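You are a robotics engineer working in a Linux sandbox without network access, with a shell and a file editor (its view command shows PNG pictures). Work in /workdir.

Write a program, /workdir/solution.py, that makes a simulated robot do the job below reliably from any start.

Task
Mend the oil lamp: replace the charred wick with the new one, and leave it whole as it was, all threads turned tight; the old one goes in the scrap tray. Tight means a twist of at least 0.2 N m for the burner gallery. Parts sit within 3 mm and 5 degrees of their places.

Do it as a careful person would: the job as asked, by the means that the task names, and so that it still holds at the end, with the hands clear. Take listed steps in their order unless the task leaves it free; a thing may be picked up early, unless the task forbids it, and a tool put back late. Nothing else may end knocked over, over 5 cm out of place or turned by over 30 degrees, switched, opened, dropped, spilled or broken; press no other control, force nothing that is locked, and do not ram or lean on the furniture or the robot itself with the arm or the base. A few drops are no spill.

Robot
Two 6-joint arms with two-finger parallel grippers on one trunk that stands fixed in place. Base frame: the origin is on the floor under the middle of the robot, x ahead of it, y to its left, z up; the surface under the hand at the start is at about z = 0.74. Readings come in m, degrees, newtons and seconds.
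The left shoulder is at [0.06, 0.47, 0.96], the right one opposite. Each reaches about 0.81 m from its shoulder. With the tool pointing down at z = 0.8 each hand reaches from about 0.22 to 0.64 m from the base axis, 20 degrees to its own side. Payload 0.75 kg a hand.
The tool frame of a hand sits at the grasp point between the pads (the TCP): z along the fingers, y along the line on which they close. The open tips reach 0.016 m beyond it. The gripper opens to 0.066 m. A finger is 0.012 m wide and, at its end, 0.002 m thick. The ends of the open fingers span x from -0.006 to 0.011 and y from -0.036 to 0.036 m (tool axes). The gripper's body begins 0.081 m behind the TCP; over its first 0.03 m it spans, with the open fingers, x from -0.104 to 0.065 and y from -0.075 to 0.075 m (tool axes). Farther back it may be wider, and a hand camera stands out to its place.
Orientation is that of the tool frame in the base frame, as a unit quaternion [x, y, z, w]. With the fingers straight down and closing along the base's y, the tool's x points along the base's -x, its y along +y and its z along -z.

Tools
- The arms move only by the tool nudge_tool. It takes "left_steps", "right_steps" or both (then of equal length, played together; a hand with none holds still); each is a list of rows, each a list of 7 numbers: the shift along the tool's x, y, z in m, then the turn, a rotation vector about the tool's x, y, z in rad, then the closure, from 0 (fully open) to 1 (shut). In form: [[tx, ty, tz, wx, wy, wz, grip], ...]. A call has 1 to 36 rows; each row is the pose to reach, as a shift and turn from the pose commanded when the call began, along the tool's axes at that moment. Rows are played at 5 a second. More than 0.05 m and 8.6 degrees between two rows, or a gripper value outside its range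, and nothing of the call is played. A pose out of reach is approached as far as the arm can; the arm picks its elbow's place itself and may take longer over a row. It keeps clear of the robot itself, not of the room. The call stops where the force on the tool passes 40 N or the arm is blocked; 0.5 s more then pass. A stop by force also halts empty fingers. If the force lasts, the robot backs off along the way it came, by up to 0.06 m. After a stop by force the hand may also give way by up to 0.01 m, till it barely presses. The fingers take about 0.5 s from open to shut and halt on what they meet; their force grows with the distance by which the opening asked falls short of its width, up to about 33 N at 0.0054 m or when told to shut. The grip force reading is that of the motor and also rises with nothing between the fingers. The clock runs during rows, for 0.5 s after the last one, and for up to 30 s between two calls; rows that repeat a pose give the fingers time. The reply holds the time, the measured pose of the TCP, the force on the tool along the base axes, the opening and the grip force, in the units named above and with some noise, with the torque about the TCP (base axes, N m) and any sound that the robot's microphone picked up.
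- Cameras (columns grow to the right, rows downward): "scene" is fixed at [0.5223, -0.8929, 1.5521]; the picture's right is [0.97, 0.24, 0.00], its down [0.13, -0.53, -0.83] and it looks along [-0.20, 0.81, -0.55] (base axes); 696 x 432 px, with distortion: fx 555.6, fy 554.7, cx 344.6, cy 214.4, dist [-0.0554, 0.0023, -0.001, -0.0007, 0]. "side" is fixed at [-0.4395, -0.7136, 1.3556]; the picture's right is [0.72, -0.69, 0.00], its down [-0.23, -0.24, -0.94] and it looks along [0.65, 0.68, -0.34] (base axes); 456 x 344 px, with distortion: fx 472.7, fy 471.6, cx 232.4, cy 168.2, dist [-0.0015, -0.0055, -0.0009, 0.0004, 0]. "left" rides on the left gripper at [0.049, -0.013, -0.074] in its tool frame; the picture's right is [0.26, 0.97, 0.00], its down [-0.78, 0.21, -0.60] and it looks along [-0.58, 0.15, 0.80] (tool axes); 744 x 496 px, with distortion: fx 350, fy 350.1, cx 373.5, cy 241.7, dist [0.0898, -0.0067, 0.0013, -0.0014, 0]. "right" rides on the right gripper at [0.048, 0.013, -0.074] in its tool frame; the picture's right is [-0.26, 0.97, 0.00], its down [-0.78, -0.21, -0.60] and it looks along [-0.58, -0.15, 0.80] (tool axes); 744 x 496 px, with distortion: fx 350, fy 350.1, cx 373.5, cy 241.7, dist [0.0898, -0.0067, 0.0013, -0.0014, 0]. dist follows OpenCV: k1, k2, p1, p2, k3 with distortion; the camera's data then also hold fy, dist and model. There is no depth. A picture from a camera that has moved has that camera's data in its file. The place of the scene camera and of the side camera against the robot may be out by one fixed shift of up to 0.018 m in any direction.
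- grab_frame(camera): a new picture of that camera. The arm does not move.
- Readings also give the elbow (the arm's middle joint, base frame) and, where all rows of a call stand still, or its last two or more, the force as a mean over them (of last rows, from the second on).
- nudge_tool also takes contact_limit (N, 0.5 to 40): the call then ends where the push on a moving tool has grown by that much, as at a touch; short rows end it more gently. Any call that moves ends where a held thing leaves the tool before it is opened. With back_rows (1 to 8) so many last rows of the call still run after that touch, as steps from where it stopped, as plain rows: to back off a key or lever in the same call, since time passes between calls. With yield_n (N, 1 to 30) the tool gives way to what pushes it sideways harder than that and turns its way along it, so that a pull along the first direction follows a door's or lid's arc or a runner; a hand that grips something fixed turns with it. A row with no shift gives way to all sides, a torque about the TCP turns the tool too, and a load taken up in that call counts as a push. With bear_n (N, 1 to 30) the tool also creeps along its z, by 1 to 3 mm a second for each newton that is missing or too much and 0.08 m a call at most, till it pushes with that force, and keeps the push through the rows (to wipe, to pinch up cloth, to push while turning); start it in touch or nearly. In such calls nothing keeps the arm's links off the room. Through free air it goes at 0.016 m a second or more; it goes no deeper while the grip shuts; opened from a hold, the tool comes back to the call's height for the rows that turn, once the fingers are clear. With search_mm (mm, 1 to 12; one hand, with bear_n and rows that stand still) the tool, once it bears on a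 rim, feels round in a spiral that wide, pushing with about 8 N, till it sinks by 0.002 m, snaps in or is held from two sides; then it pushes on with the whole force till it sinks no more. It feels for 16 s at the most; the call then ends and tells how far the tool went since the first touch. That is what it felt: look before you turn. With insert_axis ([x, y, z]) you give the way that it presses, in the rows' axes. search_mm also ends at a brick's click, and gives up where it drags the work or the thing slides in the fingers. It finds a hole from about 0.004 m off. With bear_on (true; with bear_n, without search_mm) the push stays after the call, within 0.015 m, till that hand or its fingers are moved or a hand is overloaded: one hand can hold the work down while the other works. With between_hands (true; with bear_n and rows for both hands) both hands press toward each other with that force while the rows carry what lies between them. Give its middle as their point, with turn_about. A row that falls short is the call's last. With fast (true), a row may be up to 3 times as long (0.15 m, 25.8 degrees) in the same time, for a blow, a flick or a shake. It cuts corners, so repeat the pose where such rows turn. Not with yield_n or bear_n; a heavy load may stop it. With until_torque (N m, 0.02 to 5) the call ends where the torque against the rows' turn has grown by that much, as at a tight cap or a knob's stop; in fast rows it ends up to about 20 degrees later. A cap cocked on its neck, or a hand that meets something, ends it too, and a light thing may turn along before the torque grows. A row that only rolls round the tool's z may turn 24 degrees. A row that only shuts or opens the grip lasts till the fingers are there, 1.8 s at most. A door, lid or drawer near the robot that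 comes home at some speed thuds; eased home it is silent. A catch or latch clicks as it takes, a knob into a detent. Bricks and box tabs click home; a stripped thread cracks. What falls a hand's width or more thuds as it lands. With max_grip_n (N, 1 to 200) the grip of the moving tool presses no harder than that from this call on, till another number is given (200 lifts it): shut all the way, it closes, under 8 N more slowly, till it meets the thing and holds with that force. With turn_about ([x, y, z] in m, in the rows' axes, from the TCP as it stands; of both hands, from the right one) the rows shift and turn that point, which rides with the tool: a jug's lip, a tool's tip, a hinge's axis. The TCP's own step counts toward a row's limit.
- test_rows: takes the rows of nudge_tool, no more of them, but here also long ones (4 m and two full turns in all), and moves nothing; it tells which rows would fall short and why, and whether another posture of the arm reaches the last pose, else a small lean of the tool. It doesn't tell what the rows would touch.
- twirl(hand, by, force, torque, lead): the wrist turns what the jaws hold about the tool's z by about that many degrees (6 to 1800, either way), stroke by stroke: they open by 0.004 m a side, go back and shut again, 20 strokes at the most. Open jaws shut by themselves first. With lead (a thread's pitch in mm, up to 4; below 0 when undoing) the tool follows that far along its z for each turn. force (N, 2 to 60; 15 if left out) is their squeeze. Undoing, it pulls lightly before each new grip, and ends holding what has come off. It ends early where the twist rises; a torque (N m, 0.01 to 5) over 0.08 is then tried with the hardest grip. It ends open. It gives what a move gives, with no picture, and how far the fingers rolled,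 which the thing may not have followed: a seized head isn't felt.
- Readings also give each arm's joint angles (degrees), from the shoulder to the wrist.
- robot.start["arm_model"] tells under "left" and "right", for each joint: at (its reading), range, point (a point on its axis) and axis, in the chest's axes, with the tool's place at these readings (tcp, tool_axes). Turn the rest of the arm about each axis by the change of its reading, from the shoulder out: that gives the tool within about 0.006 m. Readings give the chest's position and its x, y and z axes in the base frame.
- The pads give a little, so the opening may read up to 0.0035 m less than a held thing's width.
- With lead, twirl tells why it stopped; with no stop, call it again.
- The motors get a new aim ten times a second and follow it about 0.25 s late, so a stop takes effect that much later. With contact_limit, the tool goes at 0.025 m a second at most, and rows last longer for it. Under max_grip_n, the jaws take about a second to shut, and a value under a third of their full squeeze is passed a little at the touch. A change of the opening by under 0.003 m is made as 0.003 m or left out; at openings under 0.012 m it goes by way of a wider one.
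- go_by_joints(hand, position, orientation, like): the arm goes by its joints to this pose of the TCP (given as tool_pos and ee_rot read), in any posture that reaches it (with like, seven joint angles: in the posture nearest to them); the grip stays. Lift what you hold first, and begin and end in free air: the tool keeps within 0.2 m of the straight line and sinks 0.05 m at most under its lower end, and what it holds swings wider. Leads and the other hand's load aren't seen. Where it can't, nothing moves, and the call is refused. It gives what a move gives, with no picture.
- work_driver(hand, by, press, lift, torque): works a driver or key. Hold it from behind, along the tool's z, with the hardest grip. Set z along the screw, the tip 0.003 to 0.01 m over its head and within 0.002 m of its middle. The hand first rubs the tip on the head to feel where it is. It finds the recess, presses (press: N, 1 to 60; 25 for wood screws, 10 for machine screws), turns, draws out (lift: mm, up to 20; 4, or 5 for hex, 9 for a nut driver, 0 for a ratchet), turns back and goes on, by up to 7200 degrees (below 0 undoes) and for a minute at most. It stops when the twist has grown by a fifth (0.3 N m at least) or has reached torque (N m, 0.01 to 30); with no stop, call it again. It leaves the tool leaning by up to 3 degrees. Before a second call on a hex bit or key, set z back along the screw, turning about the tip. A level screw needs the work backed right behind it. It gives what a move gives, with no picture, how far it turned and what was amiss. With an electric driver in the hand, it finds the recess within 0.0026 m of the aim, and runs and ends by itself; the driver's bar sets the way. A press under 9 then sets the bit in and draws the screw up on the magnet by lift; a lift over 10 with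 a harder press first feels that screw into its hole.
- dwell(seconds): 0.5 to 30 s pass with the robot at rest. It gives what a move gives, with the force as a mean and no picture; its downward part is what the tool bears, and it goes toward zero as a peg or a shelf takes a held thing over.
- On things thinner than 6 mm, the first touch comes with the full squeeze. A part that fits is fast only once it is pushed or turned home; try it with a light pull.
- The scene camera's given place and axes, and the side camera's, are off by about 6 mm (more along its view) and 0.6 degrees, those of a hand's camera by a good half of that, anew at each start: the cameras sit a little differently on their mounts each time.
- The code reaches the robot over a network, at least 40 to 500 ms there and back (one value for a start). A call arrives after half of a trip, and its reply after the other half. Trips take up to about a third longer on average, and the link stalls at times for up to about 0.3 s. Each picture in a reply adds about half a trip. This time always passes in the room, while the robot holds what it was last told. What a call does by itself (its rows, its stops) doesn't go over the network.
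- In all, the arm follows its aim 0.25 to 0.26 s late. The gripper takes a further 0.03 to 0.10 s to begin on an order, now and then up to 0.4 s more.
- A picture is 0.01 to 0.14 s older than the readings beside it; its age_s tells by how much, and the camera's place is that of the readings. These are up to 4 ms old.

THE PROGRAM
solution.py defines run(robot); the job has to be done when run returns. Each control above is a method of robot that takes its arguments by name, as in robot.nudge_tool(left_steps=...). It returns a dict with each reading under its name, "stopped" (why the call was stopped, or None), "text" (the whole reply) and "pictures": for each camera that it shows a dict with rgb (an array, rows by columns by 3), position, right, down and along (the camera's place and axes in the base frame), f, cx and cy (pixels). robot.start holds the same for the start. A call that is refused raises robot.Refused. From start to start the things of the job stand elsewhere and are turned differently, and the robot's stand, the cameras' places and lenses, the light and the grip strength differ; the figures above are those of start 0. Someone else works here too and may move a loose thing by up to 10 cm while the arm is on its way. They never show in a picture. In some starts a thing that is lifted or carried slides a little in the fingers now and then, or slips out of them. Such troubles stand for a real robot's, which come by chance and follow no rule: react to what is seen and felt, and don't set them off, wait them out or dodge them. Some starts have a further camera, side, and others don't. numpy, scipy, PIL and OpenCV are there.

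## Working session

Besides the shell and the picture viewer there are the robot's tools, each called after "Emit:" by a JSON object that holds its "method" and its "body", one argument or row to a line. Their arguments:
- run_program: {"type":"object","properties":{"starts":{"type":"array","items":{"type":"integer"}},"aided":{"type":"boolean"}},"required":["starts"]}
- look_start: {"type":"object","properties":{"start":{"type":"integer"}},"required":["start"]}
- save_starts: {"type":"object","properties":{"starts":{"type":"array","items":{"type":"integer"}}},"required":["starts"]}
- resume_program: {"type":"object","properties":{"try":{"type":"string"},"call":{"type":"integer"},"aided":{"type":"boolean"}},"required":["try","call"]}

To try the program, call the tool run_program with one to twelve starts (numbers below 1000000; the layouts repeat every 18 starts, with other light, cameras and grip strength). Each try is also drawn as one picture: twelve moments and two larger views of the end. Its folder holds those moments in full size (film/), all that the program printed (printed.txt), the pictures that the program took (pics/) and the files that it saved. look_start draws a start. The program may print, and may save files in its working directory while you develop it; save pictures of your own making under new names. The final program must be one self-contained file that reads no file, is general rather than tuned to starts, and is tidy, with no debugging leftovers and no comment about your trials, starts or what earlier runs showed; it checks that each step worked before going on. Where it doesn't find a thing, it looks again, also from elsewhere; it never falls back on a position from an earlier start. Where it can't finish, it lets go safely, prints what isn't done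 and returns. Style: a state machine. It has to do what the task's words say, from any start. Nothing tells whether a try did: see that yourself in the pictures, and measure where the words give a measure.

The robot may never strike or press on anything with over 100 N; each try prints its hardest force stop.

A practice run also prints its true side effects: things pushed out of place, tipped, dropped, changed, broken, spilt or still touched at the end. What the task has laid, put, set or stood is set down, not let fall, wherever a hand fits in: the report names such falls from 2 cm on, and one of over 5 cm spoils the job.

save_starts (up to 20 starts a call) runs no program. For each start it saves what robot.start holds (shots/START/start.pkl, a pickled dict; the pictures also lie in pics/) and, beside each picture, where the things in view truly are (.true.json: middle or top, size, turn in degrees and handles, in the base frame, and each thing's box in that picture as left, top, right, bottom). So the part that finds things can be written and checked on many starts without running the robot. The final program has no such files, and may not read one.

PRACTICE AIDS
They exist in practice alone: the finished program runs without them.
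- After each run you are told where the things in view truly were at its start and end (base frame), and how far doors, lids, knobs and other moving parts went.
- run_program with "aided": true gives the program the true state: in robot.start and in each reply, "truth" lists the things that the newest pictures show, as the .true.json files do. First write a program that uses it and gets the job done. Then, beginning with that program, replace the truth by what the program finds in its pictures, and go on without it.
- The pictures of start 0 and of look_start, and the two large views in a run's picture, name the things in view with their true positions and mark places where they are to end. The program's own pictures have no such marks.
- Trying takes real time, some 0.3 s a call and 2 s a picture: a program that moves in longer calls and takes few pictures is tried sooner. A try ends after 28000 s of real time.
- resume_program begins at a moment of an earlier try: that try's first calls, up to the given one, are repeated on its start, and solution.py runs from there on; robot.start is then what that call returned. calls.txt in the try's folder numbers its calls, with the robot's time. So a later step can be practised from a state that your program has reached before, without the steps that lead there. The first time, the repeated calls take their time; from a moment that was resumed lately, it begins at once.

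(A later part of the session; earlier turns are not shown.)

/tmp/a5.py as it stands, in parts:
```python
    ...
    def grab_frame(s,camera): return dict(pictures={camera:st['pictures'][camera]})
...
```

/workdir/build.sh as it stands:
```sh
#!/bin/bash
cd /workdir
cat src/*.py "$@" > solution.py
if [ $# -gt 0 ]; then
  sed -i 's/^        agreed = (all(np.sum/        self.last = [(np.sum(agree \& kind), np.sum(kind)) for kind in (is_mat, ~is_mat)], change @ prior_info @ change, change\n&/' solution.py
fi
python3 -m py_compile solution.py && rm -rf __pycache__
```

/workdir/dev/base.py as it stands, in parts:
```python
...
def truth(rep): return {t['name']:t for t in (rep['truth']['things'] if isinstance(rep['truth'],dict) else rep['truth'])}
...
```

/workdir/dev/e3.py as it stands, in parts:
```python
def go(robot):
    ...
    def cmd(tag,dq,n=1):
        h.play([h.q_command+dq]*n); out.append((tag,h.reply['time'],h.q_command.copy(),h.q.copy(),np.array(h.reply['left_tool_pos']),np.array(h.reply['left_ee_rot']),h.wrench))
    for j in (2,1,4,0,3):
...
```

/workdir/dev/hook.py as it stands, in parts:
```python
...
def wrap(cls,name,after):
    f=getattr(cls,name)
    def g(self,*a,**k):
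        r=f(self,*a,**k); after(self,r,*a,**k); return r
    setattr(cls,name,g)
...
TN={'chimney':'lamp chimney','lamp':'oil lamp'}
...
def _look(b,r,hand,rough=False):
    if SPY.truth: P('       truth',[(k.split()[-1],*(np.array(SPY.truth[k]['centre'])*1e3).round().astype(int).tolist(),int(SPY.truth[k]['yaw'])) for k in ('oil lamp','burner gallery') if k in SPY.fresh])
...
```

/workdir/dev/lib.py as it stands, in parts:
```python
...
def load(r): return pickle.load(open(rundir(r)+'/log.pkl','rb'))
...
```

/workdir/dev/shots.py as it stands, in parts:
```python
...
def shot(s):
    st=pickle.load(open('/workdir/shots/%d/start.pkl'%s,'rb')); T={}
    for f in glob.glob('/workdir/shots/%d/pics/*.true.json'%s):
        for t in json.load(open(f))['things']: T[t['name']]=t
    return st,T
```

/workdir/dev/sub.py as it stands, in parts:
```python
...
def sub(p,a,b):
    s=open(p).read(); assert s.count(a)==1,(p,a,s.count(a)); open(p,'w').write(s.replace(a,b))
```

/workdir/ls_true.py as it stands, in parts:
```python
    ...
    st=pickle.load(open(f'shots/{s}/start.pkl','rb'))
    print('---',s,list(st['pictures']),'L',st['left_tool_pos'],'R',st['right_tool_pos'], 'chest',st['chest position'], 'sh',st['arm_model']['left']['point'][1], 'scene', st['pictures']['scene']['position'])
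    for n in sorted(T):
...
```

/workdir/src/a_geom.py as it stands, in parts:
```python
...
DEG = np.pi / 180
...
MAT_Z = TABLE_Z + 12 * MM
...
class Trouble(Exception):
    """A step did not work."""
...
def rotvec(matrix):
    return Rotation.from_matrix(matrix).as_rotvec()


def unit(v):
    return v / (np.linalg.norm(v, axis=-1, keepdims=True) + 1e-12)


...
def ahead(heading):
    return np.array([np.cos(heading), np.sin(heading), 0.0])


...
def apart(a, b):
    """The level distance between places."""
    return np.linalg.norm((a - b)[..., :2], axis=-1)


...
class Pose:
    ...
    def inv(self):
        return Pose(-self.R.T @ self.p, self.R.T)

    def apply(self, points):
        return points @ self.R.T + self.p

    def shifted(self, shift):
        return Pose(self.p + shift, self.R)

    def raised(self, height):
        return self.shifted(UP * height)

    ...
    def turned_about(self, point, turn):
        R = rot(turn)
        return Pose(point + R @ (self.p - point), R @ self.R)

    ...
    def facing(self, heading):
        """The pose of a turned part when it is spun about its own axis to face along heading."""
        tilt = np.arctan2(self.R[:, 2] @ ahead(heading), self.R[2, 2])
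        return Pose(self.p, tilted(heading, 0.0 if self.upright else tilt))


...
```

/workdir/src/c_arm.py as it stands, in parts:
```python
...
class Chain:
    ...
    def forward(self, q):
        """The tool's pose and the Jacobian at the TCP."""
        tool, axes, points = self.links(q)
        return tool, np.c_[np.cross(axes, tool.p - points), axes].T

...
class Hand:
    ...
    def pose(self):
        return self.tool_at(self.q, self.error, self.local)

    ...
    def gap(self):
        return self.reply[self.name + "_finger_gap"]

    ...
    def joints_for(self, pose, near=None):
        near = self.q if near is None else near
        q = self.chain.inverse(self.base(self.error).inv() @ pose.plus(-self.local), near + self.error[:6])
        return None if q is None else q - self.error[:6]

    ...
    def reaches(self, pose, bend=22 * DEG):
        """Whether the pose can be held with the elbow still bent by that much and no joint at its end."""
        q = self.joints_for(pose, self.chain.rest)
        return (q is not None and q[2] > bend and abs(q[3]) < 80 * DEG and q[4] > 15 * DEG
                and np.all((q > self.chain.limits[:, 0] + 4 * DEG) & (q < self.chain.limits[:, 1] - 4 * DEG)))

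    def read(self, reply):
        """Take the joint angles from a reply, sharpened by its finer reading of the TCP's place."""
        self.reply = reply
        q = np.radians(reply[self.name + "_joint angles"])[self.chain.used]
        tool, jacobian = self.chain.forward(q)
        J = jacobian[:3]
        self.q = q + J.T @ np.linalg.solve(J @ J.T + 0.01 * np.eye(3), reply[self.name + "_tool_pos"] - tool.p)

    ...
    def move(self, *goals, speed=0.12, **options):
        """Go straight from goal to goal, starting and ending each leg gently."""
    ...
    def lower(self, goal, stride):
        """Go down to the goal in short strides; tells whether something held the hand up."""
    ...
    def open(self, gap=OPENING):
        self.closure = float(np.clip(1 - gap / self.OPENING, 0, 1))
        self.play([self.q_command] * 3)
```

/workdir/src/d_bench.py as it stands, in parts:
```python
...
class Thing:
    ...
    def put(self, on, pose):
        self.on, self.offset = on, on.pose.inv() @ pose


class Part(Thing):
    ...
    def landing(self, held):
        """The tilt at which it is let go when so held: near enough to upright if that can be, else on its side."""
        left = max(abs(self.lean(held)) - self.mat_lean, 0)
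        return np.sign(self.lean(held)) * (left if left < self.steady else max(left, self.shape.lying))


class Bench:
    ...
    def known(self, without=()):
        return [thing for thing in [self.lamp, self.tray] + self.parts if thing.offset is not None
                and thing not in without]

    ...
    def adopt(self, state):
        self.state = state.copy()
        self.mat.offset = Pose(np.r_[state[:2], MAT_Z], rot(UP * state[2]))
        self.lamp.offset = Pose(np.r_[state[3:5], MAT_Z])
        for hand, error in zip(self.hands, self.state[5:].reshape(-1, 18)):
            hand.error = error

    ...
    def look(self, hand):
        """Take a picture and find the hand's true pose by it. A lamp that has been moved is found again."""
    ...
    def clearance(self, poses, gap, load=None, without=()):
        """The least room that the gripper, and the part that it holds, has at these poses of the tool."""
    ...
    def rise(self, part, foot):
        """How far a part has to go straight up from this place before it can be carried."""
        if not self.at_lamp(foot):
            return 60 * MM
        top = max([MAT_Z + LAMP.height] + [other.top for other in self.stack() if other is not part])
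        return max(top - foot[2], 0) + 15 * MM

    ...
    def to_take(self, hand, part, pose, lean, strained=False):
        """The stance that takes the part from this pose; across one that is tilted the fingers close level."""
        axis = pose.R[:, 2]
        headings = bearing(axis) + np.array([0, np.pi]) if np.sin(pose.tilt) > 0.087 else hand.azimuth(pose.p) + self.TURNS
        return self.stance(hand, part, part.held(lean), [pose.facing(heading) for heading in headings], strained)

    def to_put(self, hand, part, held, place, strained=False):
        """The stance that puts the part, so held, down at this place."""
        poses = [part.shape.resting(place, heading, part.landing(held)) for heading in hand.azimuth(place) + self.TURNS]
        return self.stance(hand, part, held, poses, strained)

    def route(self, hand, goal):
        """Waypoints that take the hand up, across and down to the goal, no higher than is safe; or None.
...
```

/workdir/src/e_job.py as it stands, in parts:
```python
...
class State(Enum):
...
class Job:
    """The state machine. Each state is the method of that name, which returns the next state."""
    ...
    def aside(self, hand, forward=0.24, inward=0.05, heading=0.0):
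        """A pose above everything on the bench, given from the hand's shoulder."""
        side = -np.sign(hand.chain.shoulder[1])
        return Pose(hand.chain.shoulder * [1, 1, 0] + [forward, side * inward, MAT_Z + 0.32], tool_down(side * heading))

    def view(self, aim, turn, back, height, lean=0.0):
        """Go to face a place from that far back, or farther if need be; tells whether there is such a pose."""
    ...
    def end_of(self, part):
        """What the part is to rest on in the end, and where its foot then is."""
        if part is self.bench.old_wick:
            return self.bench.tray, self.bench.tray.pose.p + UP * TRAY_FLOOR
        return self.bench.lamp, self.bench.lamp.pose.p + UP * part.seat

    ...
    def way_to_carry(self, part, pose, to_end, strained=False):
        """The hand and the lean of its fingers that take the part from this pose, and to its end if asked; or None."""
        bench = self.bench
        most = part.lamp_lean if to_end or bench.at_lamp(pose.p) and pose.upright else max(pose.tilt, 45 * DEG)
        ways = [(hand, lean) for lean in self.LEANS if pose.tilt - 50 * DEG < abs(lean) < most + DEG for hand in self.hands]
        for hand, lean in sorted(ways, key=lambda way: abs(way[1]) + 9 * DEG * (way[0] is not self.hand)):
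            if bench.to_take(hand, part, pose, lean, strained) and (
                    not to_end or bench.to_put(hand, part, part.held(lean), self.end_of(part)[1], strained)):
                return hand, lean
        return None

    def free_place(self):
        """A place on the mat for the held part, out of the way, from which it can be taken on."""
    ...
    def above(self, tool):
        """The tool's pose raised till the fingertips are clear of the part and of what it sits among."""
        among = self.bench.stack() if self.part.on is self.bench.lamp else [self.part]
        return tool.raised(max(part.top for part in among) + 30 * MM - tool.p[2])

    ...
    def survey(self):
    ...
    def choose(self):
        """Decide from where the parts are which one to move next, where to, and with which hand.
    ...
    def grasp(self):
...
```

```bash
cd /workdir && cat dev/hook.py dev/lib.py dev/plan.py dev/plan2.py dev/x4.py dev/x3.py dev/lg dev/sub.py dev/stats.py; ls runs | tail -30
```

```text
# ---- dev only
import pickle as _pk, time as _tm, traceback as _tb
np.set_printoptions(precision=2, suppress=True, linewidth=200, floatmode='fixed')
RESUME=None; SNAPS=[]; SPY=None; JOB=None; TAG=['']
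class Spy:
    def __init__(s,r):
        s.r=r; s.start=r.start; s.Refused=r.Refused; s.n=0; s.t=0; s.log=[]; s.truth={}; s.fresh=set(); s.old=[]
        if RESUME:
            import glob,json,os
            d='/workdir/runs/'+RESUME[0]; _,log,st=_pk.load(open(d+'/log.pkl','rb'))
            def pic(b): j=json.load(open(b+'.json')); j['rgb']=cv2.imread(b+'.png')[...,::-1].copy(); return j
            s.start=dict(st,pictures={k:pic(d+'/pics/000_'+k) for k in ('left','right','scene','side') if os.path.exists(d+'/pics/000_'+k+'.png')})
            fs=sorted((f for f in glob.glob(d+'/pics/*.png') if not os.path.basename(f).startswith('000')),key=lambda f:int(os.path.basename(f).split('_')[0]))
            for k,kw,rep in log[:RESUME[1]]:
                s.old.append((k,kw,dict(rep,pictures={kw['camera']:pic(fs.pop(0)[:-4])}) if k=='grab_frame' else rep))
        s.note(s.start)
    def note(s,rep):
        if rep.get('pictures'): s.fresh=set()
        for t in rep.get('truth',[]): s.truth[t['name']]=t; s.fresh.add(t['name'])
        s.t=rep.get('time',s.t)
    def __getattr__(s,k):
        def f(**kw):
            if s.n<len(s.old):
                assert s.old[s.n][0]==k,(s.n,k); rep=s.old[s.n][2]
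                for a in kw:
                    if a.endswith('steps') and (np.shape(kw[a])!=np.shape(s.old[s.n][1][a]) or abs(np.array(kw[a])-s.old[s.n][1][a]).max()>3e-4): P('REPLAY DIFFERS')
            else: rep=getattr(s.r,k)(**kw)
            s.n+=1; s.note(rep); s.log.append((k,kw,{a:b for a,b in rep.items() if a!='pictures'}))
            extra=[l for l in rep['text'].split('\n') if not l.startswith(('time','left','right','chest','taken'))]
            if extra or rep['stopped']: P('[%s]'%k,rep['stopped'],extra)
            return rep
        return f
LOG=open('log.txt','w')
def P(*a): print('%3d %5.0f'%(SPY.n,SPY.t),*a,file=LOG,flush=True)
def wrap(cls,name,after):
    f=getattr(cls,name)
    def g(self,*a,**k):
        r=f(self,*a,**k); after(self,r,*a,**k); return r
    setattr(cls,name,g)
def state_wrap(name):
    f=getattr(Job,name)
    def g(self):
        TAG[0]=name+' '+(self.part.name if self.part and name!='choose' else ''); P('==',TAG[0],self.hand.name,'lean %.0f'%(self.lean/DEG),'->',self.goal and self.goal.name)
        try: return f(self)
        except Exception as e:
            P('!!',repr(e))
            if SPY.truth:
                SPY.grab_frame(camera='scene'); P('  WHERE',[(k,*(np.array(t['centre'])*1e3).round().astype(int).tolist(),t.get('tilt')) for k,t in SPY.truth.items() if k in SPY.fresh and 'centre' in t and k not in('leaflet','parts board')])
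            raise
    setattr(Job,name,g)
for _s in State: state_wrap(_s.name.lower())
def _cal(b,ok,hand,pics,rough=False,prior=None):
    c,su,s=b.last; pic=pics[-1]; L=SPY.truth.get('oil lamp')
    P('   cal','ok ' if ok else 'BAD','mat %d/%d lamp %d/%d'%(*c[0],*c[1]),'sur %.0f'%su,'dlamp',s[3:5]*1e3,'local',s[-6:-3]*1e3,'lamp-mat',b.mat.pose.inv().apply(b.lamp.pose.p)[:2]*1e3,'n',len(pics),'err',hand.error[:6]/DEG if len(pics)>1 else '')
    SNAPS.append(dict(n=SPY.n,tag=TAG[0],hand=hand.name,gain=hand.gain,pose=(pic.pose.p,pic.pose.R),tool=(pic.tool.p,pic.tool.R),gap=pic.gap,ok=ok,
      things={t.name:(t.pose.p,t.pose.R,t.on and t.on.name) for t in b.known()+[b.mat]},truth={k:SPY.truth[k] for k in SPY.fresh}))
wrap(Bench,'calibrate',_cal)
TN={'chimney':'lamp chimney','lamp':'oil lamp'}
def true_foot(name):
    t=SPY.truth.get(TN.get(name,name))
    return None if t is None or TN.get(name,name) not in SPY.fresh else np.r_[t['centre'][:2],t['foot_top_z'][0]]
def _fit(b,r,part,pic,guess,slack,tilt):
    pose,q=r; tf=true_foot(part.name); L=SPY.truth.get('oil lamp'); extra=''
    if tf is not None and L: extra='err %s tilt %s'%((pose.p-b.lamp.pose.p-tf+np.r_[L['centre'][:2],MAT_Z])*1e3,SPY.truth[TN.get(part.name,part.name)]['tilt'])
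    rel=pic.tool.inv()@pose
    P('   fit',part.name,'q %.2f'%q,'d',(pose.p-guess.p)*1e3,'axis',pose.R[:2,2]/DEG,'rel lamp',(pose.p-b.lamp.pose.p)*1e3,('in tool %s'%(rel.p*1e3)) if part.on in b.hands else '',extra)
wrap(Bench,'fit',_fit)
def _follow(h,r,poses,push=0.0,**k):
    e=h.pose.minus(poses[-1]); P('      go z %.1f'%((h.pose.p[2]-MAT_Z)*1e3),'off',(e[:3]@rot(UP*h.azimuth(h.pose.p)))*1e3,'%.2f'%(np.linalg.norm(e[3:5])/DEG),'W',h.wrench,'gap %.1f'%(h.gap*1e3),'push' if push else '')
wrap(Hand,'follow',_follow)
wrap(Hand,'twist',lambda h,r,a,**k:P('      twist %.0f roll %.1f'%(a/DEG,h.roll/DEG),'z %.1f'%((h.pose.p[2]-MAT_Z)*1e3),'W',h.wrench,'gap %.1f'%(h.gap*1e3),k or '',r))
wrap(Hand,'shut',lambda h,r,*a:P('      shut gap %.1f'%(h.gap*1e3),'grip',h.reply[h.name+'_finger_force'],'W',h.wrench))
wrap(Hand,'lower',lambda h,r,g,s:P('     lower ->',r))
wrap(Bench,'spot',lambda b,r,t,p:P('   spot',t.name,r,r and t.pose.p*1e3))
def _look(b,r,hand,rough=False):
    if SPY.truth: P('       truth',[(k.split()[-1],*(np.array(SPY.truth[k]['centre'])*1e3).round().astype(int).tolist(),int(SPY.truth[k]['yaw'])) for k in ('oil lamp','burner gallery') if k in SPY.fresh])
wrap(Bench,'look',_look)
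def run(robot):
    global SPY,JOB
    SPY=Spy(robot)
    try: JOB=Job(SPY); JOB.run()
    except Exception: P(_tb.format_exc()); raise
    finally: _pk.dump((SNAPS,SPY.log,{k:v for k,v in robot.start.items() if k!='pictures'}),open('log.pkl','wb')); print('calls',SPY.n,'time',SPY.t,'cpu %.0f'%_tm.process_time())
"""offline helpers"""
import pickle,json,glob,numpy as np,cv2,os,sys,time
exec(''.join(open(f).read() for f in sorted(glob.glob('/workdir/src/*.py'))))
np.set_printoptions(precision=2,suppress=True,linewidth=200,floatmode='fixed',sign=' ')
def rundir(r): return sorted(glob.glob('/workdir/runs/%s*'%r))[0]
def pic_data(r,n,cam=None):
    d=rundir(r); calls=[int(l.split()[0]) for l in open(d+'/calls.txt') if 'grab_frame' in l]
    fs=sorted((f for f in glob.glob(d+'/pics/*.png') if not os.path.basename(f).startswith('000')),key=lambda f:int(os.path.basename(f).split('_')[0]))
    b=fs[calls.index(n)][:-4]; d=json.load(open(b+'.json')); d['rgb']=cv2.imread(b+'.png')[...,::-1].copy(); return d
def load(r): return pickle.load(open(rundir(r)+'/log.pkl','rb'))
def snap_pic(r,s):
    p=Picture(pic_data(r,s['n'],s['hand']),s['gain']); p.pose=Pose(*s['pose']); p.tool=Pose(*s['tool']); p.mask_fingers(p.tool.inv()@p.pose,s['gap']); return p
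def sheet(T,cols=5,name='m'):
    while len(T)%cols: T.append(T[0]*0)
    cv2.imwrite('/workdir/pics/%s.jpg'%name,np.vstack([np.hstack(T[i:i+cols]) for i in range(0,len(T),cols)])[...,::-1],[1,90])
none=lambda p,e:np.zeros(len(p),bool)
def tile(p,pts,tag,size=320,dots=True,pad=12):
    uv=p.project(pts); uv=uv[p.inside(uv)]; c=(uv.min(0)+uv.max(0))/2; half=int(np.ptp(uv,axis=0).max()/2+pad); k=size/2/half
    M=np.array([[-k,0,size/2+k*c[0]],[0,-k,size/2+k*c[1]]]); im=cv2.warpAffine((255*np.clip(p.rgb/255,0,1)**0.8).astype(np.uint8),M,(size,size),flags=cv2.INTER_CUBIC)
    if dots:
        for u,v in uv@M[:,:2].T+M[:,2]: cv2.circle(im,(int(u*16),int(v*16)),12,(255,0,255),-1,cv2.LINE_AA,4)
    cv2.putText(im,tag,(3,14),0,0.5,(255,255,0)); return im
def plot(series,title='',w=560,h=340,xl=None,yl=None):
    """series: list of (x,y,rgb)"""
    im=np.full((h,w,3),255,np.uint8); X=np.concatenate([np.ravel(s[0]) for s in series]); Y=np.concatenate([np.ravel(s[1]) for s in series])
    xl=xl or (X.min(),X.max()+1e-9); yl=yl or (Y.min(),Y.max()+1e-9)
    fx=lambda x:int(40+(x-xl[0])/(xl[1]-xl[0])*(w-50)); fy=lambda y:int(h-20-(y-yl[0])/(yl[1]-yl[0])*(h-40))
    def ticks(a,b):
        s=10**np.floor(np.log10((b-a)/4)); s*=next(m for m in (1,2,5,10) if (b-a)/s/m<=8); return np.arange(np.ceil(a/s),np.floor(b/s)+1)*s
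    for t in ticks(*xl): cv2.line(im,(fx(t),20),(fx(t),h-20),(220,)*3); cv2.putText(im,'%g'%round(t,4),(fx(t)-12,h-5),0,0.4,(0,0,0))
    for t in ticks(*yl): cv2.line(im,(40,fy(t)),(w-10,fy(t)),(220,)*3); cv2.putText(im,'%g'%round(t,4),(2,fy(t)+4),0,0.4,(0,0,0))
    for x,y,c in series:
        for a,b in zip(np.ravel(x),np.ravel(y)): cv2.circle(im,(fx(a),fy(b)),2,c,-1)
    cv2.putText(im,title,(44,14),0,0.5,(0,0,0)); return im
exec(open('/workdir/dev/lib.py').read()); exec(open('/workdir/dev/shots.py').read())
class Fake:
    Refused=KeyError
    def __init__(s,st): s.start=st
def job_for(s):
    st,T=shot(s); j=Job(Fake(st)); b=j.bench
    L=T['oil lamp']['centre']; B=T['parts board']['centre']
    b.adopt(np.r_[B[:2],0,L[:2],b.state[5:]])
    b.tray.put(b.mat,Pose(np.r_[T['scrap tray']['centre'][:2],MAT_Z])); b.new_wick.put(b.mat,Pose(np.r_[T['new wick']['centre'][:2],MAT_Z]))
    return j,b
if __name__=='__main__':
  for s in range(18):
    j,b=job_for(s); out=[]
    for p in b.burner: p.on=p.offset=None
    for name,foot in (('lamp',b.lamp.pose.p+UP*.092),('new',b.new_wick.pose.p),('tray',b.tray.pose.p+UP*.004)):
        part=b.new_wick if name=='new' else b.old_wick
        for h in j.hands:
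            ok=[l for l in (0,10,20,28,36,45) if b.stance(h,part,part.held(l*DEG),foot,j.rise(part,foot))]
            out.append('%s %s:%s'%(name,h.name[0],'%d-%d'%(ok[0],ok[-1]) if ok else '-'))
    print(s,b.lamp.pose.p[:2],b.new_wick.pose.p[:2],b.tray.pose.p[:2],out,[h.chain.shoulder[:3] for h in j.hands][0])
__name__='x'
exec(open('/workdir/dev/plan.py').read())
for s in range(18):
    j,b=job_for(s); out=[]; t=time.time()
    for p in b.burner[::-1]:
        w=j.way_to_carry(p,p.pose.p); out.append(w and w[0].name[0]+str(round(w[1]/DEG)))
        j.part=p; p.on=j.hand; p.offset=p.held(w[1]); f=j.free_place(); p.put(b.mat,Pose(f)); out.append(((f-b.lamp.pose.p)[:2]*1e3).round().astype(int).tolist())
    for p in [b.old_wick,b.new_wick]+b.burner:
        w=j.way_to_carry(p,p.pose.p,j.end_of(p)[1]); out.append(w and w[0].name[0]+str(round(w[1]/DEG))); j.hand=w[0] if w else j.hand; p.put(*[j.end_of(p)[0],Pose(j.end_of(p)[1])])
    print(s,*out,'%.1f'%(time.time()-t))

RESUME=('019_start16',179)
_shut=Hand.shut
def _exp(h,force=200):
    if SPY.n<RESUME[1]: return _shut(h,force)
    b=JOB.bench; part=b.tube; head0=h.heading
    def z(tag):
        SPY.grab_frame(camera='scene'); w,t,l=SPY.truth['charred wick'],SPY.truth['wick tube'],SPY.truth['oil lamp']
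        print(tag,'w%+.0f t%+.0f yaws %.0f %.0f'%(w['foot_top_z'][0]*1e3-844,t['foot_top_z'][0]*1e3-847,w['yaw'],t['yaw']),'xy',*[(np.array(k['centre'][:2])*1e3).round().astype(int).tolist() for k in (t,w,l)],flush=True)
        return w['foot_top_z'][0]>0.848
    _shut(h,9); h.relax(); start=h.pose; h.move(start.raised(12*MM),speed=0.03,learn=False); z('up'); up=h.pose
    _shut(h,200); z('hard')
    def tests():
        for a in (15,-30,15): h.twist(a*DEG); h.relax(); yield 'twist %d'%a
        for r in (1.5,2.5,3.5):
            for a in (0,180,90,270): h.move(up.shifted(ahead(a*DEG)*r*MM),speed=0.02,learn=False); yield 'side %.1f %d'%(r,a)
        h.move(up,speed=0.02,learn=False)
        for a in (0,180,90,270): h.move(up.turned_about(up.p,ahead(a*DEG)*3*DEG),speed=0.02,learn=False); yield 'tilt %d'%a
    for t in tests():
        if not z(t): break
    raise SystemExit
Hand.shut=_exp

def _exp(self):
    b=self.bench
    self.survey()
    for part in (b.new_wick,b.chimney):
        try:
            self.part=part; self.goal=b.mat
            for _ in range(3):
                h,self.lean=self.way_to_carry(part,part.pose.p); self.use(h)
                if self.grasp() is State.LIFT: break
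            self.lift(); home=part.pose.p*[1,1,0]+UP*MAT_Z; t0=SPY.t; out=[]
            spots=[b.lamp.pose.p+[-0.03,0.15,0],b.lamp.pose.p+[-0.03,-0.12,0]]
            for i in range(10):
                pose=b.stance(h,part,part.offset,spots[i%2],0.1)
                if pose is None: continue
                self.travel(pose.raised(0.06)); before=part.offset; self.check_hold()
                d=(part.offset.p-before.p)*1e3; out.append('%.0f/%.0f'%(d[2],np.linalg.norm(part.offset.minus(before)[3:])/DEG))
            print(part.name,'ok %.0fs'%(SPY.t-t0),*out)
            if part is b.new_wick: self.set_down()
        except Trouble as e:
            SPY.dwell(seconds=3); SPY.grab_frame(camera='scene'); t=SPY.truth[TN.get(part.name,part.name)]
            print(part.name,'TROUBLE call',SPY.n,str(e)[:80],t['centre'],t['tilt'],locals().get('out'))
            if part.on is h: part.put(b.mat,Pose(np.r_[t['centre'][:2],MAT_Z]))
            h.open()
Job.run=_exp
#!/bin/bash
# lg RUN [from to] : compact log
f=$(ls -d /workdir/runs/$1* | head -1)/log.txt
grep -v truth $f | awk -v a=${2:-0} -v b=${3:-99999} '($1+0>=a && $1+0<=b) || $1 !~ /^[0-9]+$/' | sed 's/  */ /g; s/\[ /[/g' | cut -c1-${W:-170}
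A,B,C,D,E=['/workdir/src/'+f for f in ('a_geom.py','b_vision.py','c_arm.py','d_bench.py','e_job.py')]; H='/workdir/dev/hook.py'
def sub(p,a,b):
    s=open(p).read(); assert s.count(a)==1,(p,a,s.count(a)); open(p,'w').write(s.replace(a,b))
"""stats.py RUNPREFIX : per start: insertion looks, fit quality at grasp/release, tightening"""
import sys,glob,re,os,numpy as np,collections
Q=collections.defaultdict(list)
for d in sorted(glob.glob('/workdir/runs/%s*'%sys.argv[1]),key=lambda s:int(s.split('start')[-1])):
    L=open(d+'/log.txt').read().split('\n'); segs=[]
    for l in L:
        if ' == ' in l: segs.append([' '.join(l.split()[3:]),int(l.split()[0]),[]])
        elif segs: segs[-1][2].append(l)
    out=[]
    for name,n,ls in segs:
        w=name.split(); part=' '.join(w[1:w.index('lean')-1])
        fits=[l for l in ls if ' fit '+part in l] if part else []
        if w[0]=='insert': out.append('%s:%d'%(part.split()[-1][:4],sum(' cal ' in l for l in ls)))
        if w[0] in('insert','set_down','tighten','grasp') and fits and 'in tool' not in fits[-1]:
            Q[w[0],part].append(float(re.search(r' q (\S+)',fits[-1])[1]))
        if w[0]=='tighten':
            W=[re.search(r'W \[(.*?)\]',l)[1].split() for l in ls if ' W [' in l]; T=[float(x[5]) for x in W]; k=int(np.argmax(T))
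            out.append('T%.2f>%s'%(T[k],T[k+1:k+3]))
    F=max([np.linalg.norm(np.array(m.split(),float)[:3]) for m in re.findall(r'W \[(.*?)\]','\n'.join(L))] or [0])
    print(os.path.basename(d),*out,'Fmax %.0f'%F,'badcal',sum('cal BAD' in l for l in L),'trouble',sum(' !! ' in l for l in L))
if len(sys.argv)>2:
    for k,v in sorted(Q.items()): print(k,np.sort(v)[:6].tolist(),'n',len(v))
016_start8
017_start7
018_start7
019_start10
019_start11
019_start12
019_start13
019_start15
019_start16
019_start17
019_start19
019_start2
019_start20
019_start7
019_start9
020_start15
021_start0
021_start1
021_start12
021_start13
021_start15
021_start19
021_start2
021_start20
021_start3
021_start4
021_start7
021_start9
022_start16
023_start16
```

View /workdir/start0/pics/000_scene.png

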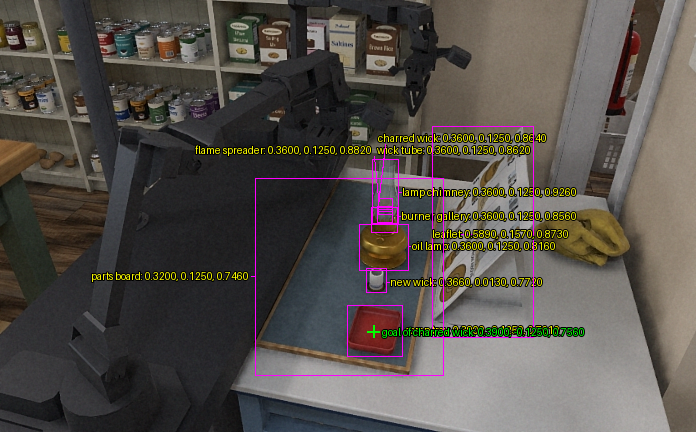

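```bash
cd /workdir && cat dev/shots.py && cat > dev/plan.py <<'E'
exec(open('/workdir/dev/lib.py').read()); exec(open('/workdir/dev/shots.py').read())
class Fake:
    Refused=KeyError
    def __init__(s,st): s.start=st
_H={}
def job_for(s):
    import copy
    if s not in _H:
        st,T=shot(s); j=Job(Fake(st)); _H[s]=(j,T)
    j,T=_H[s]; j=copy.deepcopy(j); b=j.bench
    L=T['oil lamp']['centre']; B=T['parts board']['centre']
    b.adopt(np.r_[B[:2],0,L[:2],b.state[5:]])
    b.tray.put(b.mat,Pose(np.r_[T['scrap tray']['centre'][:2],MAT_Z])); b.new_wick.put(b.mat,Pose(np.r_[T['new wick']['centre'][:2],MAT_Z]))
    return j,b
def teleport(h,pose):
    q=h.joints_for(pose,h.chain.rest); assert q is not None; h.q=q
def step(j,out):
    """one planned pick and place, without the robot"""
    b=j.bench
    j.use=lambda h:(h is not j.hand and teleport(j.hand,j.aside(j.hand)),setattr(j,'hand',h))
    if j.choose() is State.FINISH: return False
    h,p=j.hand,j.part
    g=b.to_take(h,p,p.pose,j.lean); st=g is None; g=g or b.to_take(h,p,p.pose,j.lean,True)
    h.reply=dict(h.reply,**{h.name+'_finger_gap':0.066})
    w=b.route(h,j.above(g))
    if w is None: raise Trouble('no route to take '+p.name)
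    teleport(h,g); rise=b.rise(p,p.pose.p) if p.on is b.lamp else 0.015
    p.put(h,p.pose.facing(g.heading)); teleport(h,g.raised(rise)); h.reply[h.name+'_finger_gap']=p.width
    place=j.free_place() if j.goal is b.mat else j.end_of(p)[1]
    t=b.to_put(h,p,p.offset,place); st|=t is None; t=t or b.to_put(h,p,p.offset,place,True)
    w2=b.route(h,t.raised(b.rise(p,place) if j.goal is b.lamp else 0.025))
    if w2 is None: raise Trouble('no route to put '+p.name)
    teleport(h,t); lying=abs(p.landing(p.offset))>p.steady
    p.put(j.goal,p.pose if lying else Pose(place)); teleport(h,j.above(t))
    if p is b.gallery: j.tight=j.goal is b.lamp
    out.append('%s:%s%d%s%s'%(p.name.split()[-1][:2],h.name[0],round(j.lean/DEG),'!'*st,'v'*((len(w)>3)+(len(w2)>3)))+(str(((place-b.lamp.pose.p)[:2]*1e3).round().astype(int).tolist()).replace(' ','') if j.goal is b.mat else ''))
    return True
E
cat > dev/plan2.py <<'E'
exec(open('/workdir/dev/plan.py').read())
for s in range(int(sys.argv[1]),18,2):
    j,b=job_for(s); out=[]; t=time.time(); teleport(j.hands[1],j.aside(j.hands[1]))
    try:
        while step(j,out) and len(out)<20: pass
    except Trouble as e: out.append('!!'+str(e))
    print(s,*out,'%.1f'%(time.time()-t),flush=True)
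E
python3 dev/plan2.py 0 > /tmp/a & python3 dev/plan2.py 1 > /tmp/b; wait; cat /tmp/a /tmp/b
```

```text
import pickle,json,glob,numpy as np,cv2
def load_src(n=9):
    import glob; return ''.join(open(f).read() for f in sorted(glob.glob('/workdir/src/*.py'))[:n])
def shot(s):
    st=pickle.load(open('/workdir/shots/%d/start.pkl'%s,'rb')); T={}
    for f in glob.glob('/workdir/shots/%d/pics/*.true.json'%s):
        for t in json.load(open(f))['things']: T[t['name']]=t
    return st,T
0 ch:l0[48,118] ga:l0[-57,178] sp:l0[3,238] tu:l0[-72,103] wi:l28 wi:l0 tu:l0 sp:l0 ga:l0 ch:l0 6.7
2 ch:l0[48,118] ga:l0[-57,178] sp:l0[3,238] tu:l0[-72,103] wi:l28 wi:l0 tu:l0 sp:l0 ga:l0 ch:l0 7.2
4 ch:l0[48,118] ga:l0[-57,178] sp:l0[3,238] tu:l0[-72,103] wi:l28 wi:l0 tu:l0 sp:l0 ga:l0 ch:l0 8.1
6 ch:l20[48,118] ga:l0[-57,178] sp:l0[3,238] tu:l0[-72,103] wi:r20 wi:l10 tu:l0 sp:l0 ga:l0 ch:l20 11.8
8 ch:l0[48,118] ga:l0[-57,178] sp:l0[3,238] tu:l0[-72,103] wi:l28 wi:l0 tu:l0 sp:l0 ga:l0 ch:l0 6.5
10 ch:l0[48,118] ga:l0[-57,178] sp:l0[3,238] tu:l0[-72,103] wi:l28 wi:l0 tu:l0 sp:l0 ga:l0 ch:l0 7.1
12 ch:l0[48,118] ga:l0[-57,178] sp:l0[3,238] tu:l0[-72,103] wi:l28 wi:l0 tu:l0 sp:l0 ga:l0 ch:l0 6.9
14 ch:l0[48,118] ga:l0[-57,178] sp:l0[3,238] tu:l0[-72,103] wi:l36 wi:l10 tu:l0 sp:l0 ga:l0 ch:l0 7.8
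16 ch:l0[48,118] ga:l0[-57,178] sp:l0[3,238] tu:l0[-72,103] wi:r28 wi:l10 tu:l0 sp:l0 ga:l0 ch:l0 9.6
1 ch:l0[48,118] ga:l0[-57,178] sp:l0[3,238] tu:l0[-72,103] wi:l28 wi:l10 tu:l0 sp:l0 ga:l0 ch:l0 7.5
3 ch:l0[48,118] ga:l0[-57,178] sp:l0[3,238] tu:l0[-72,103] wi:l20 wi:l0 tu:l0 sp:l0 ga:l0 ch:l0 6.6
5 ch:l0[48,118] ga:l0[-57,178] sp:l0[3,238] tu:l0[-72,103] wi:l28 wi:l0 tu:l0 sp:l0 ga:l0 ch:l0 6.2
7 ch:l0[48,118] ga:l0[-57,178] sp:l0[3,238] tu:l0[-72,103] wi:l28 wi:l0 tu:l0 sp:l0 ga:l0 ch:l0 6.5
9 ch:l0[48,118] ga:l0[-57,178] sp:l0[3,238] tu:l0[-72,103] wi:l20 wi:l0 tu:l0 sp:l0 ga:l0 ch:l0 7.6
11 ch:l0[48,118] ga:l0[-57,178] sp:l0[3,238] tu:l0[-72,103] wi:l20 wi:l0 tu:l0 sp:l0 ga:l0 ch:l0 7.6
13 ch:l0[48,118] ga:l0[-57,178] sp:l0[3,238] tu:l0[-72,103] wi:l28 wi:l0 tu:l0 sp:l0 ga:l0 ch:l0 6.3
15 ch:l0[48,118] ga:l0[-57,178] sp:l0[3,238] tu:l0[-72,103] wi:l28 wi:l0 tu:l0 sp:l0 ga:l0 ch:l0 6.8
17 ch:l0[48,118] ga:l0[-57,178] sp:l0[3,238] tu:l0[-72,103] wi:l28 wi:l0 tu:l0 sp:l0 ga:l0 ch:l0 7.7
```

```bash
cd /workdir && python3 - <<'E'
exec(open('dev/lib.py').read())
for r in ('019_start19','019_start15'):
    S,log,st=load(r)
    last=None
    for k,kw,rep in log:
        for t in rep.get('truth',[]):
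            if t['name']=='lamp chimney': last=t
    print(r,last)
E
ls runs/019_start19 runs/019_start19/film; tail -5 runs/019_start19/printed.txt
```

```text
019_start19 {'name': 'lamp chimney', 'centre': [0.415, 0.513, 0.766], 'size': [0.058, 0.058, 0.14], 'yaw': 9.0, 'tilt': 100, 'foot_top_z': [0.713, 0.819]}
019_start15 {'name': 'lamp chimney', 'centre': [0.384, 0.129, 0.93], 'size': [0.058, 0.058, 0.14], 'yaw': -90.0, 'tilt': 23, 'foot_top_z': [0.852, 1.007]}
runs/019_start19:
calls.txt
film
film.png
log.pkl
log.txt
pics
printed.txt
solution.py

runs/019_start19/film:
00_0s.png
01_52s.png
02_105s.png
03_157s.png
04_259s.png
05_410s.png
06_632s.png
07_819s.png
08_1006s.png
09_1121s.png
10_1320s.png
11_1487s.png
search: the chimney is not found
search: the chimney is not found
search: the chimney is not found
not done: the chimney is not in its place
calls 688 time 1486.9 cpu 114
```

```bash
cd /workdir
python3 - <<'E'
exec(open('/workdir/dev/sub.py').read())
sub(E,"abs(way[1]) + 9 * DEG * (way[0] is not self.hand)","abs(way[1]) + 25 * DEG * (way[0] is not self.hand)")
sub(H,"""wrap(Hand,'shut',lambda h,r,*a:""","""wrap(Hand,'shut',lambda h,r:""")
sub(H,"def _look(b,r,hand,rough=False):","def _look(b,r,hand):")
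E
cat > dev/x5.py <<'E'

def _exp(self):
    b=self.bench; rng=np.random.default_rng(int(abs(SPY.start['left_tool_pos'][0]*1e4)+abs(SPY.start['right_tool_pos'][1]*1e5))); self.survey(); h=self.hand
    over_lamp=rng.random()<0.3
    for part in (b.new_wick,b.chimney,b.gallery,b.spreader,b.tube,b.old_wick):
        self.part=part; self.goal=b.mat
        try:
            for _ in range(3):
                ways=[l for l in self.LEANS if abs(l)<=part.lamp_lean+.01 and b.to_take(h,part,part.pose,l)]
                self.lean=ways[0]; st=self.grasp()
                if st is not State.CHOOSE: break
            while st is not State.SET_DOWN: st=getattr(self,st.name.lower())()
            if part is b.chimney and over_lamp: off=ahead(rng.random()*6.28)*rng.random()*0.02; h.move(h.pose.shifted(off).raised(-rng.random()*0.015)); h.open()
            else:
                for _ in range(200):
                    place=b.mat.pose.apply(np.array([rng.uniform(-.1,.09),rng.uniform(-.14,.24),0]))
                    if all(apart(place,o.pose.p)>o.bulk[0,0]+0.035 for o in b.known([part])):
                        t=b.to_put(h,part,part.offset,place); way=t and b.route(h,t.raised(rng.uniform(0.03,0.14)))
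                        if way: break
                d=unit((way[-1].p-h.pose.p)*[1,1,0]); h.move(*way); play=h.play
                def opening(cmds,**k):
                    rows=[]
                    for i,q in enumerate(cmds):
                        s=h.command.inv()@h.chain.forward(q)[0]; rows.append([*map(float,s.p),*map(float,rotvec(s.R)),1.0 if i<1 else float(1-(h.gap+0.006)/0.066)])
                    h.read(SPY.nudge_tool(left_steps=rows)); h.command,h.q_command=h.chain.forward(cmds[-1])[0],cmds[-1]; return True
                h.play=opening; h.move(h.pose.shifted(d*0.025),speed=0.06,learn=False); del h.play; h.open()
            h.move(h.pose.raised(0.02)); SPY.dwell(seconds=3); SPY.grab_frame(camera='scene'); n=TN.get(part.name,part.name)
            t=SPY.truth[n]; c=np.array(t['centre']); print(part.name,'from',(part.pose.p*1e3).round(),'->',c*1e3,'tilt',t['tilt'],'fresh',n in SPY.fresh,flush=True)
            part.bulk=np.array([[np.hypot(part.shape.radius,part.shape.height/2),t['foot_top_z'][1]-MAT_Z]]); part.put(b.mat,Pose(np.r_[c[:2],MAT_Z])); shape=part.shape; part.shape=None
            TAG[0]='view '+part.name; b.look(h)
            for turn in (0,40,-40):
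                aim=np.r_[c[:2]+rng.normal(size=2)*0.04,MAT_Z]
                if self.view(aim,turn*DEG,0.04,0.29 if apart(c,b.lamp.pose.p)<0.06 else 0.21): b.look(h)
            if apart(c,b.lamp.pose.p)<0.05 and part is not b.new_wick: break
        except Trouble as e:
            print(part.name,'TROUBLE call',SPY.n,str(e)[:80]); break
Job.run=_exp
E
./build.sh dev/hook.py dev/x5.py && echo ok
```

```text
ok
```

Emit:
{"method": "run_program", "body": {
  "starts": [21,22],
  "aided": true
}}

```text
start 21: the program ran to its end; ended at 405 s after 210 calls; force stops 0; side effects: none; picture: runs/024_start21/film.png
truly, at the start (base frame, m): new wick middle [0.318, 0.002, 0.772], turned 93.0 degrees; wick tube middle [0.36, 0.125, 0.862], turned -90.0 degrees; flame spreader middle [0.36, 0.125, 0.882], turned -90.0 degrees; lamp chimney middle [0.36, 0.125, 0.926], turned -90.0 degrees; burner gallery middle [0.36, 0.125, 0.856], turned -90.0 degrees; charred wick middle [0.36, 0.125, 0.864], turned -90.0 degrees; lamp scrap top [0.355, -0.096, 0.756], turned 178.0 degrees; scrap tray middle [0.355, -0.096, 0.761], turned 178.0 degrees; oil lamp middle [0.36, 0.125, 0.816], turned -90.0 degrees; parts board middle [0.32, 0.125, 0.746], turned -90.0 degrees; leaflet middle [0.597, 0.102, 0.873], turned -88.0 degrees
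truly, at the end (base frame, m): new wick middle [0.252, 0.018, 0.772], turned -23.0 degrees; wick tube middle [0.409, 0.359, 0.767], turned -116.0 degrees; flame spreader middle [0.314, -0.029, 0.764], turned -80.0 degrees; lamp chimney middle [0.233, 0.217, 0.822], turned -82.0 degrees; burner gallery middle [0.394, 0.283, 0.768], turned 45.0 degrees; charred wick middle [0.368, 0.017, 0.772], turned -128.0 degrees; lamp scrap top [0.355, -0.096, 0.756], turned 178.0 degrees; oil lamp middle [0.36, 0.125, 0.816], turned -90.0 degrees; leaflet middle [0.597, 0.102, 0.873], turned -88.0 degrees; parts board middle [0.32, 0.125, 0.746], turned -90.0 degrees; scrap tray middle [0.355, -0.096, 0.761], turned 178.0 degrees
new wick from [236.00  26.00 857.00] -> [252.00  18.00 772.00] tilt 0 fresh True
chimney from [217.00 230.00 812.00] -> [233.00 217.00 822.00] tilt 0 fresh True
burner gallery from [400.00 306.00 822.00] -> [394.00 283.00 768.00] tilt 0 fresh True
flame spreader from [393.00   2.00 894.00] -> [314.00 -29.00 764.00] tilt 74 fresh True
wick tube from [414.00 385.00 877.00] -> [409.00 359.00 767.00] tilt 0 fresh True
charred wick from [374.00  -3.00 824.00] -> [368.00  17.00 772.00] tilt 0 fresh True
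calls 210 time 404.9 cpu 25

start 22: the program ran to its end; ended at 385 s after 202 calls; force stops 0; side effects: lamp chimney broken; lamp wick old was dropped, not set down; picture: runs/024_start22/film.png
truly, at the start (base frame, m): new wick middle [0.392, 0.012, 0.772], turned -46.0 degrees; wick tube middle [0.46, 0.125, 0.862], turned -90.0 degrees; flame spreader middle [0.46, 0.125, 0.882], turned -90.0 degrees; lamp chimney middle [0.46, 0.125, 0.926], turned -90.0 degrees; burner gallery middle [0.46, 0.125, 0.856], turned -90.0 degrees; charred wick middle [0.46, 0.125, 0.864], turned -90.0 degrees; lamp scrap top [0.409, -0.086, 0.756], turned -171.0 degrees; oil lamp middle [0.46, 0.125, 0.816], turned -90.0 degrees; parts board middle [0.42, 0.125, 0.746], turned -90.0 degrees; scrap tray middle [0.409, -0.086, 0.761], turned -171.0 degrees; leaflet middle [0.685, 0.136, 0.873], turned -90.0 degrees
truly, at the end (base frame, m): new wick middle [0.322, -0.006, 0.772], turned -37.0 degrees; wick tube middle [0.377, 0.017, 0.767], turned -59.0 degrees; flame spreader middle [0.372, 0.408, 0.764], turned -34.0 degrees; lamp chimney middle [12.292, -5.037, -59.97], turned 47.0 degrees; burner gallery middle [0.419, 0.301, 0.768], turned 39.0 degrees; charred wick middle [0.51, 0.247, 0.772], turned -79.0 degrees; lamp scrap top [0.409, -0.086, 0.756], turned -171.0 degrees; oil lamp middle [0.46, 0.125, 0.816], turned -90.0 degrees; parts board middle [0.42, 0.125, 0.746], turned -90.0 degrees; leaflet middle [0.685, 0.136, 0.873], turned -90.0 degrees; scrap tray middle [0.409, -0.086, 0.761], turned -171.0 degrees
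new wick from [308.00 -11.00 911.00] -> [322.00  -6.00 772.00] tilt 0 fresh True
chimney from [466.00 134.00 928.00] -> [ 12292.00  -5037.00 -59970.00] tilt 65 fresh True
burner gallery from [421.00 321.00 853.00] -> [419.00 301.00 768.00] tilt 0 fresh True
flame spreader from [358.00 390.00 854.00] -> [372.00 408.00 764.00] tilt 74 fresh True
wick tube from [370.00  -2.00 882.00] -> [377.00  17.00 767.00] tilt 0 fresh True
charred wick from [523.00 266.00 875.00] -> [510.00 247.00 772.00] tilt 0 fresh True
calls 202 time 385.2 cpu 29
```

```bash
cd /workdir && python3 - <<'E'
exec(open('/workdir/dev/sub.py').read())
X='/workdir/dev/x5.py'
sub(X,"h.move(*way); play=h.play","""h.move(*way); play=h.play
                for _ in range(20):
                    g=h.pose.turned_about(h.pose.p,ahead(rng.random()*6.28)*rng.uniform(*((5,20) if part in (b.chimney,b.spreader) else (25,55)))*DEG)
                    if h.reaches(g) and b.clearance([g],h.gap,part)>0.015: h.move(g); break""")
sub(X,"rng.uniform(0.03,0.14)","rng.uniform(0.03,0.1)")
sub(X,"over_lamp=rng.random()<0.3","over_lamp=rng.random()<0.25")
sub(X,"rng.random()*0.02;","rng.random()*0.012;")
E
./build.sh dev/hook.py dev/x5.py && echo ok
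```

```text
ok
```

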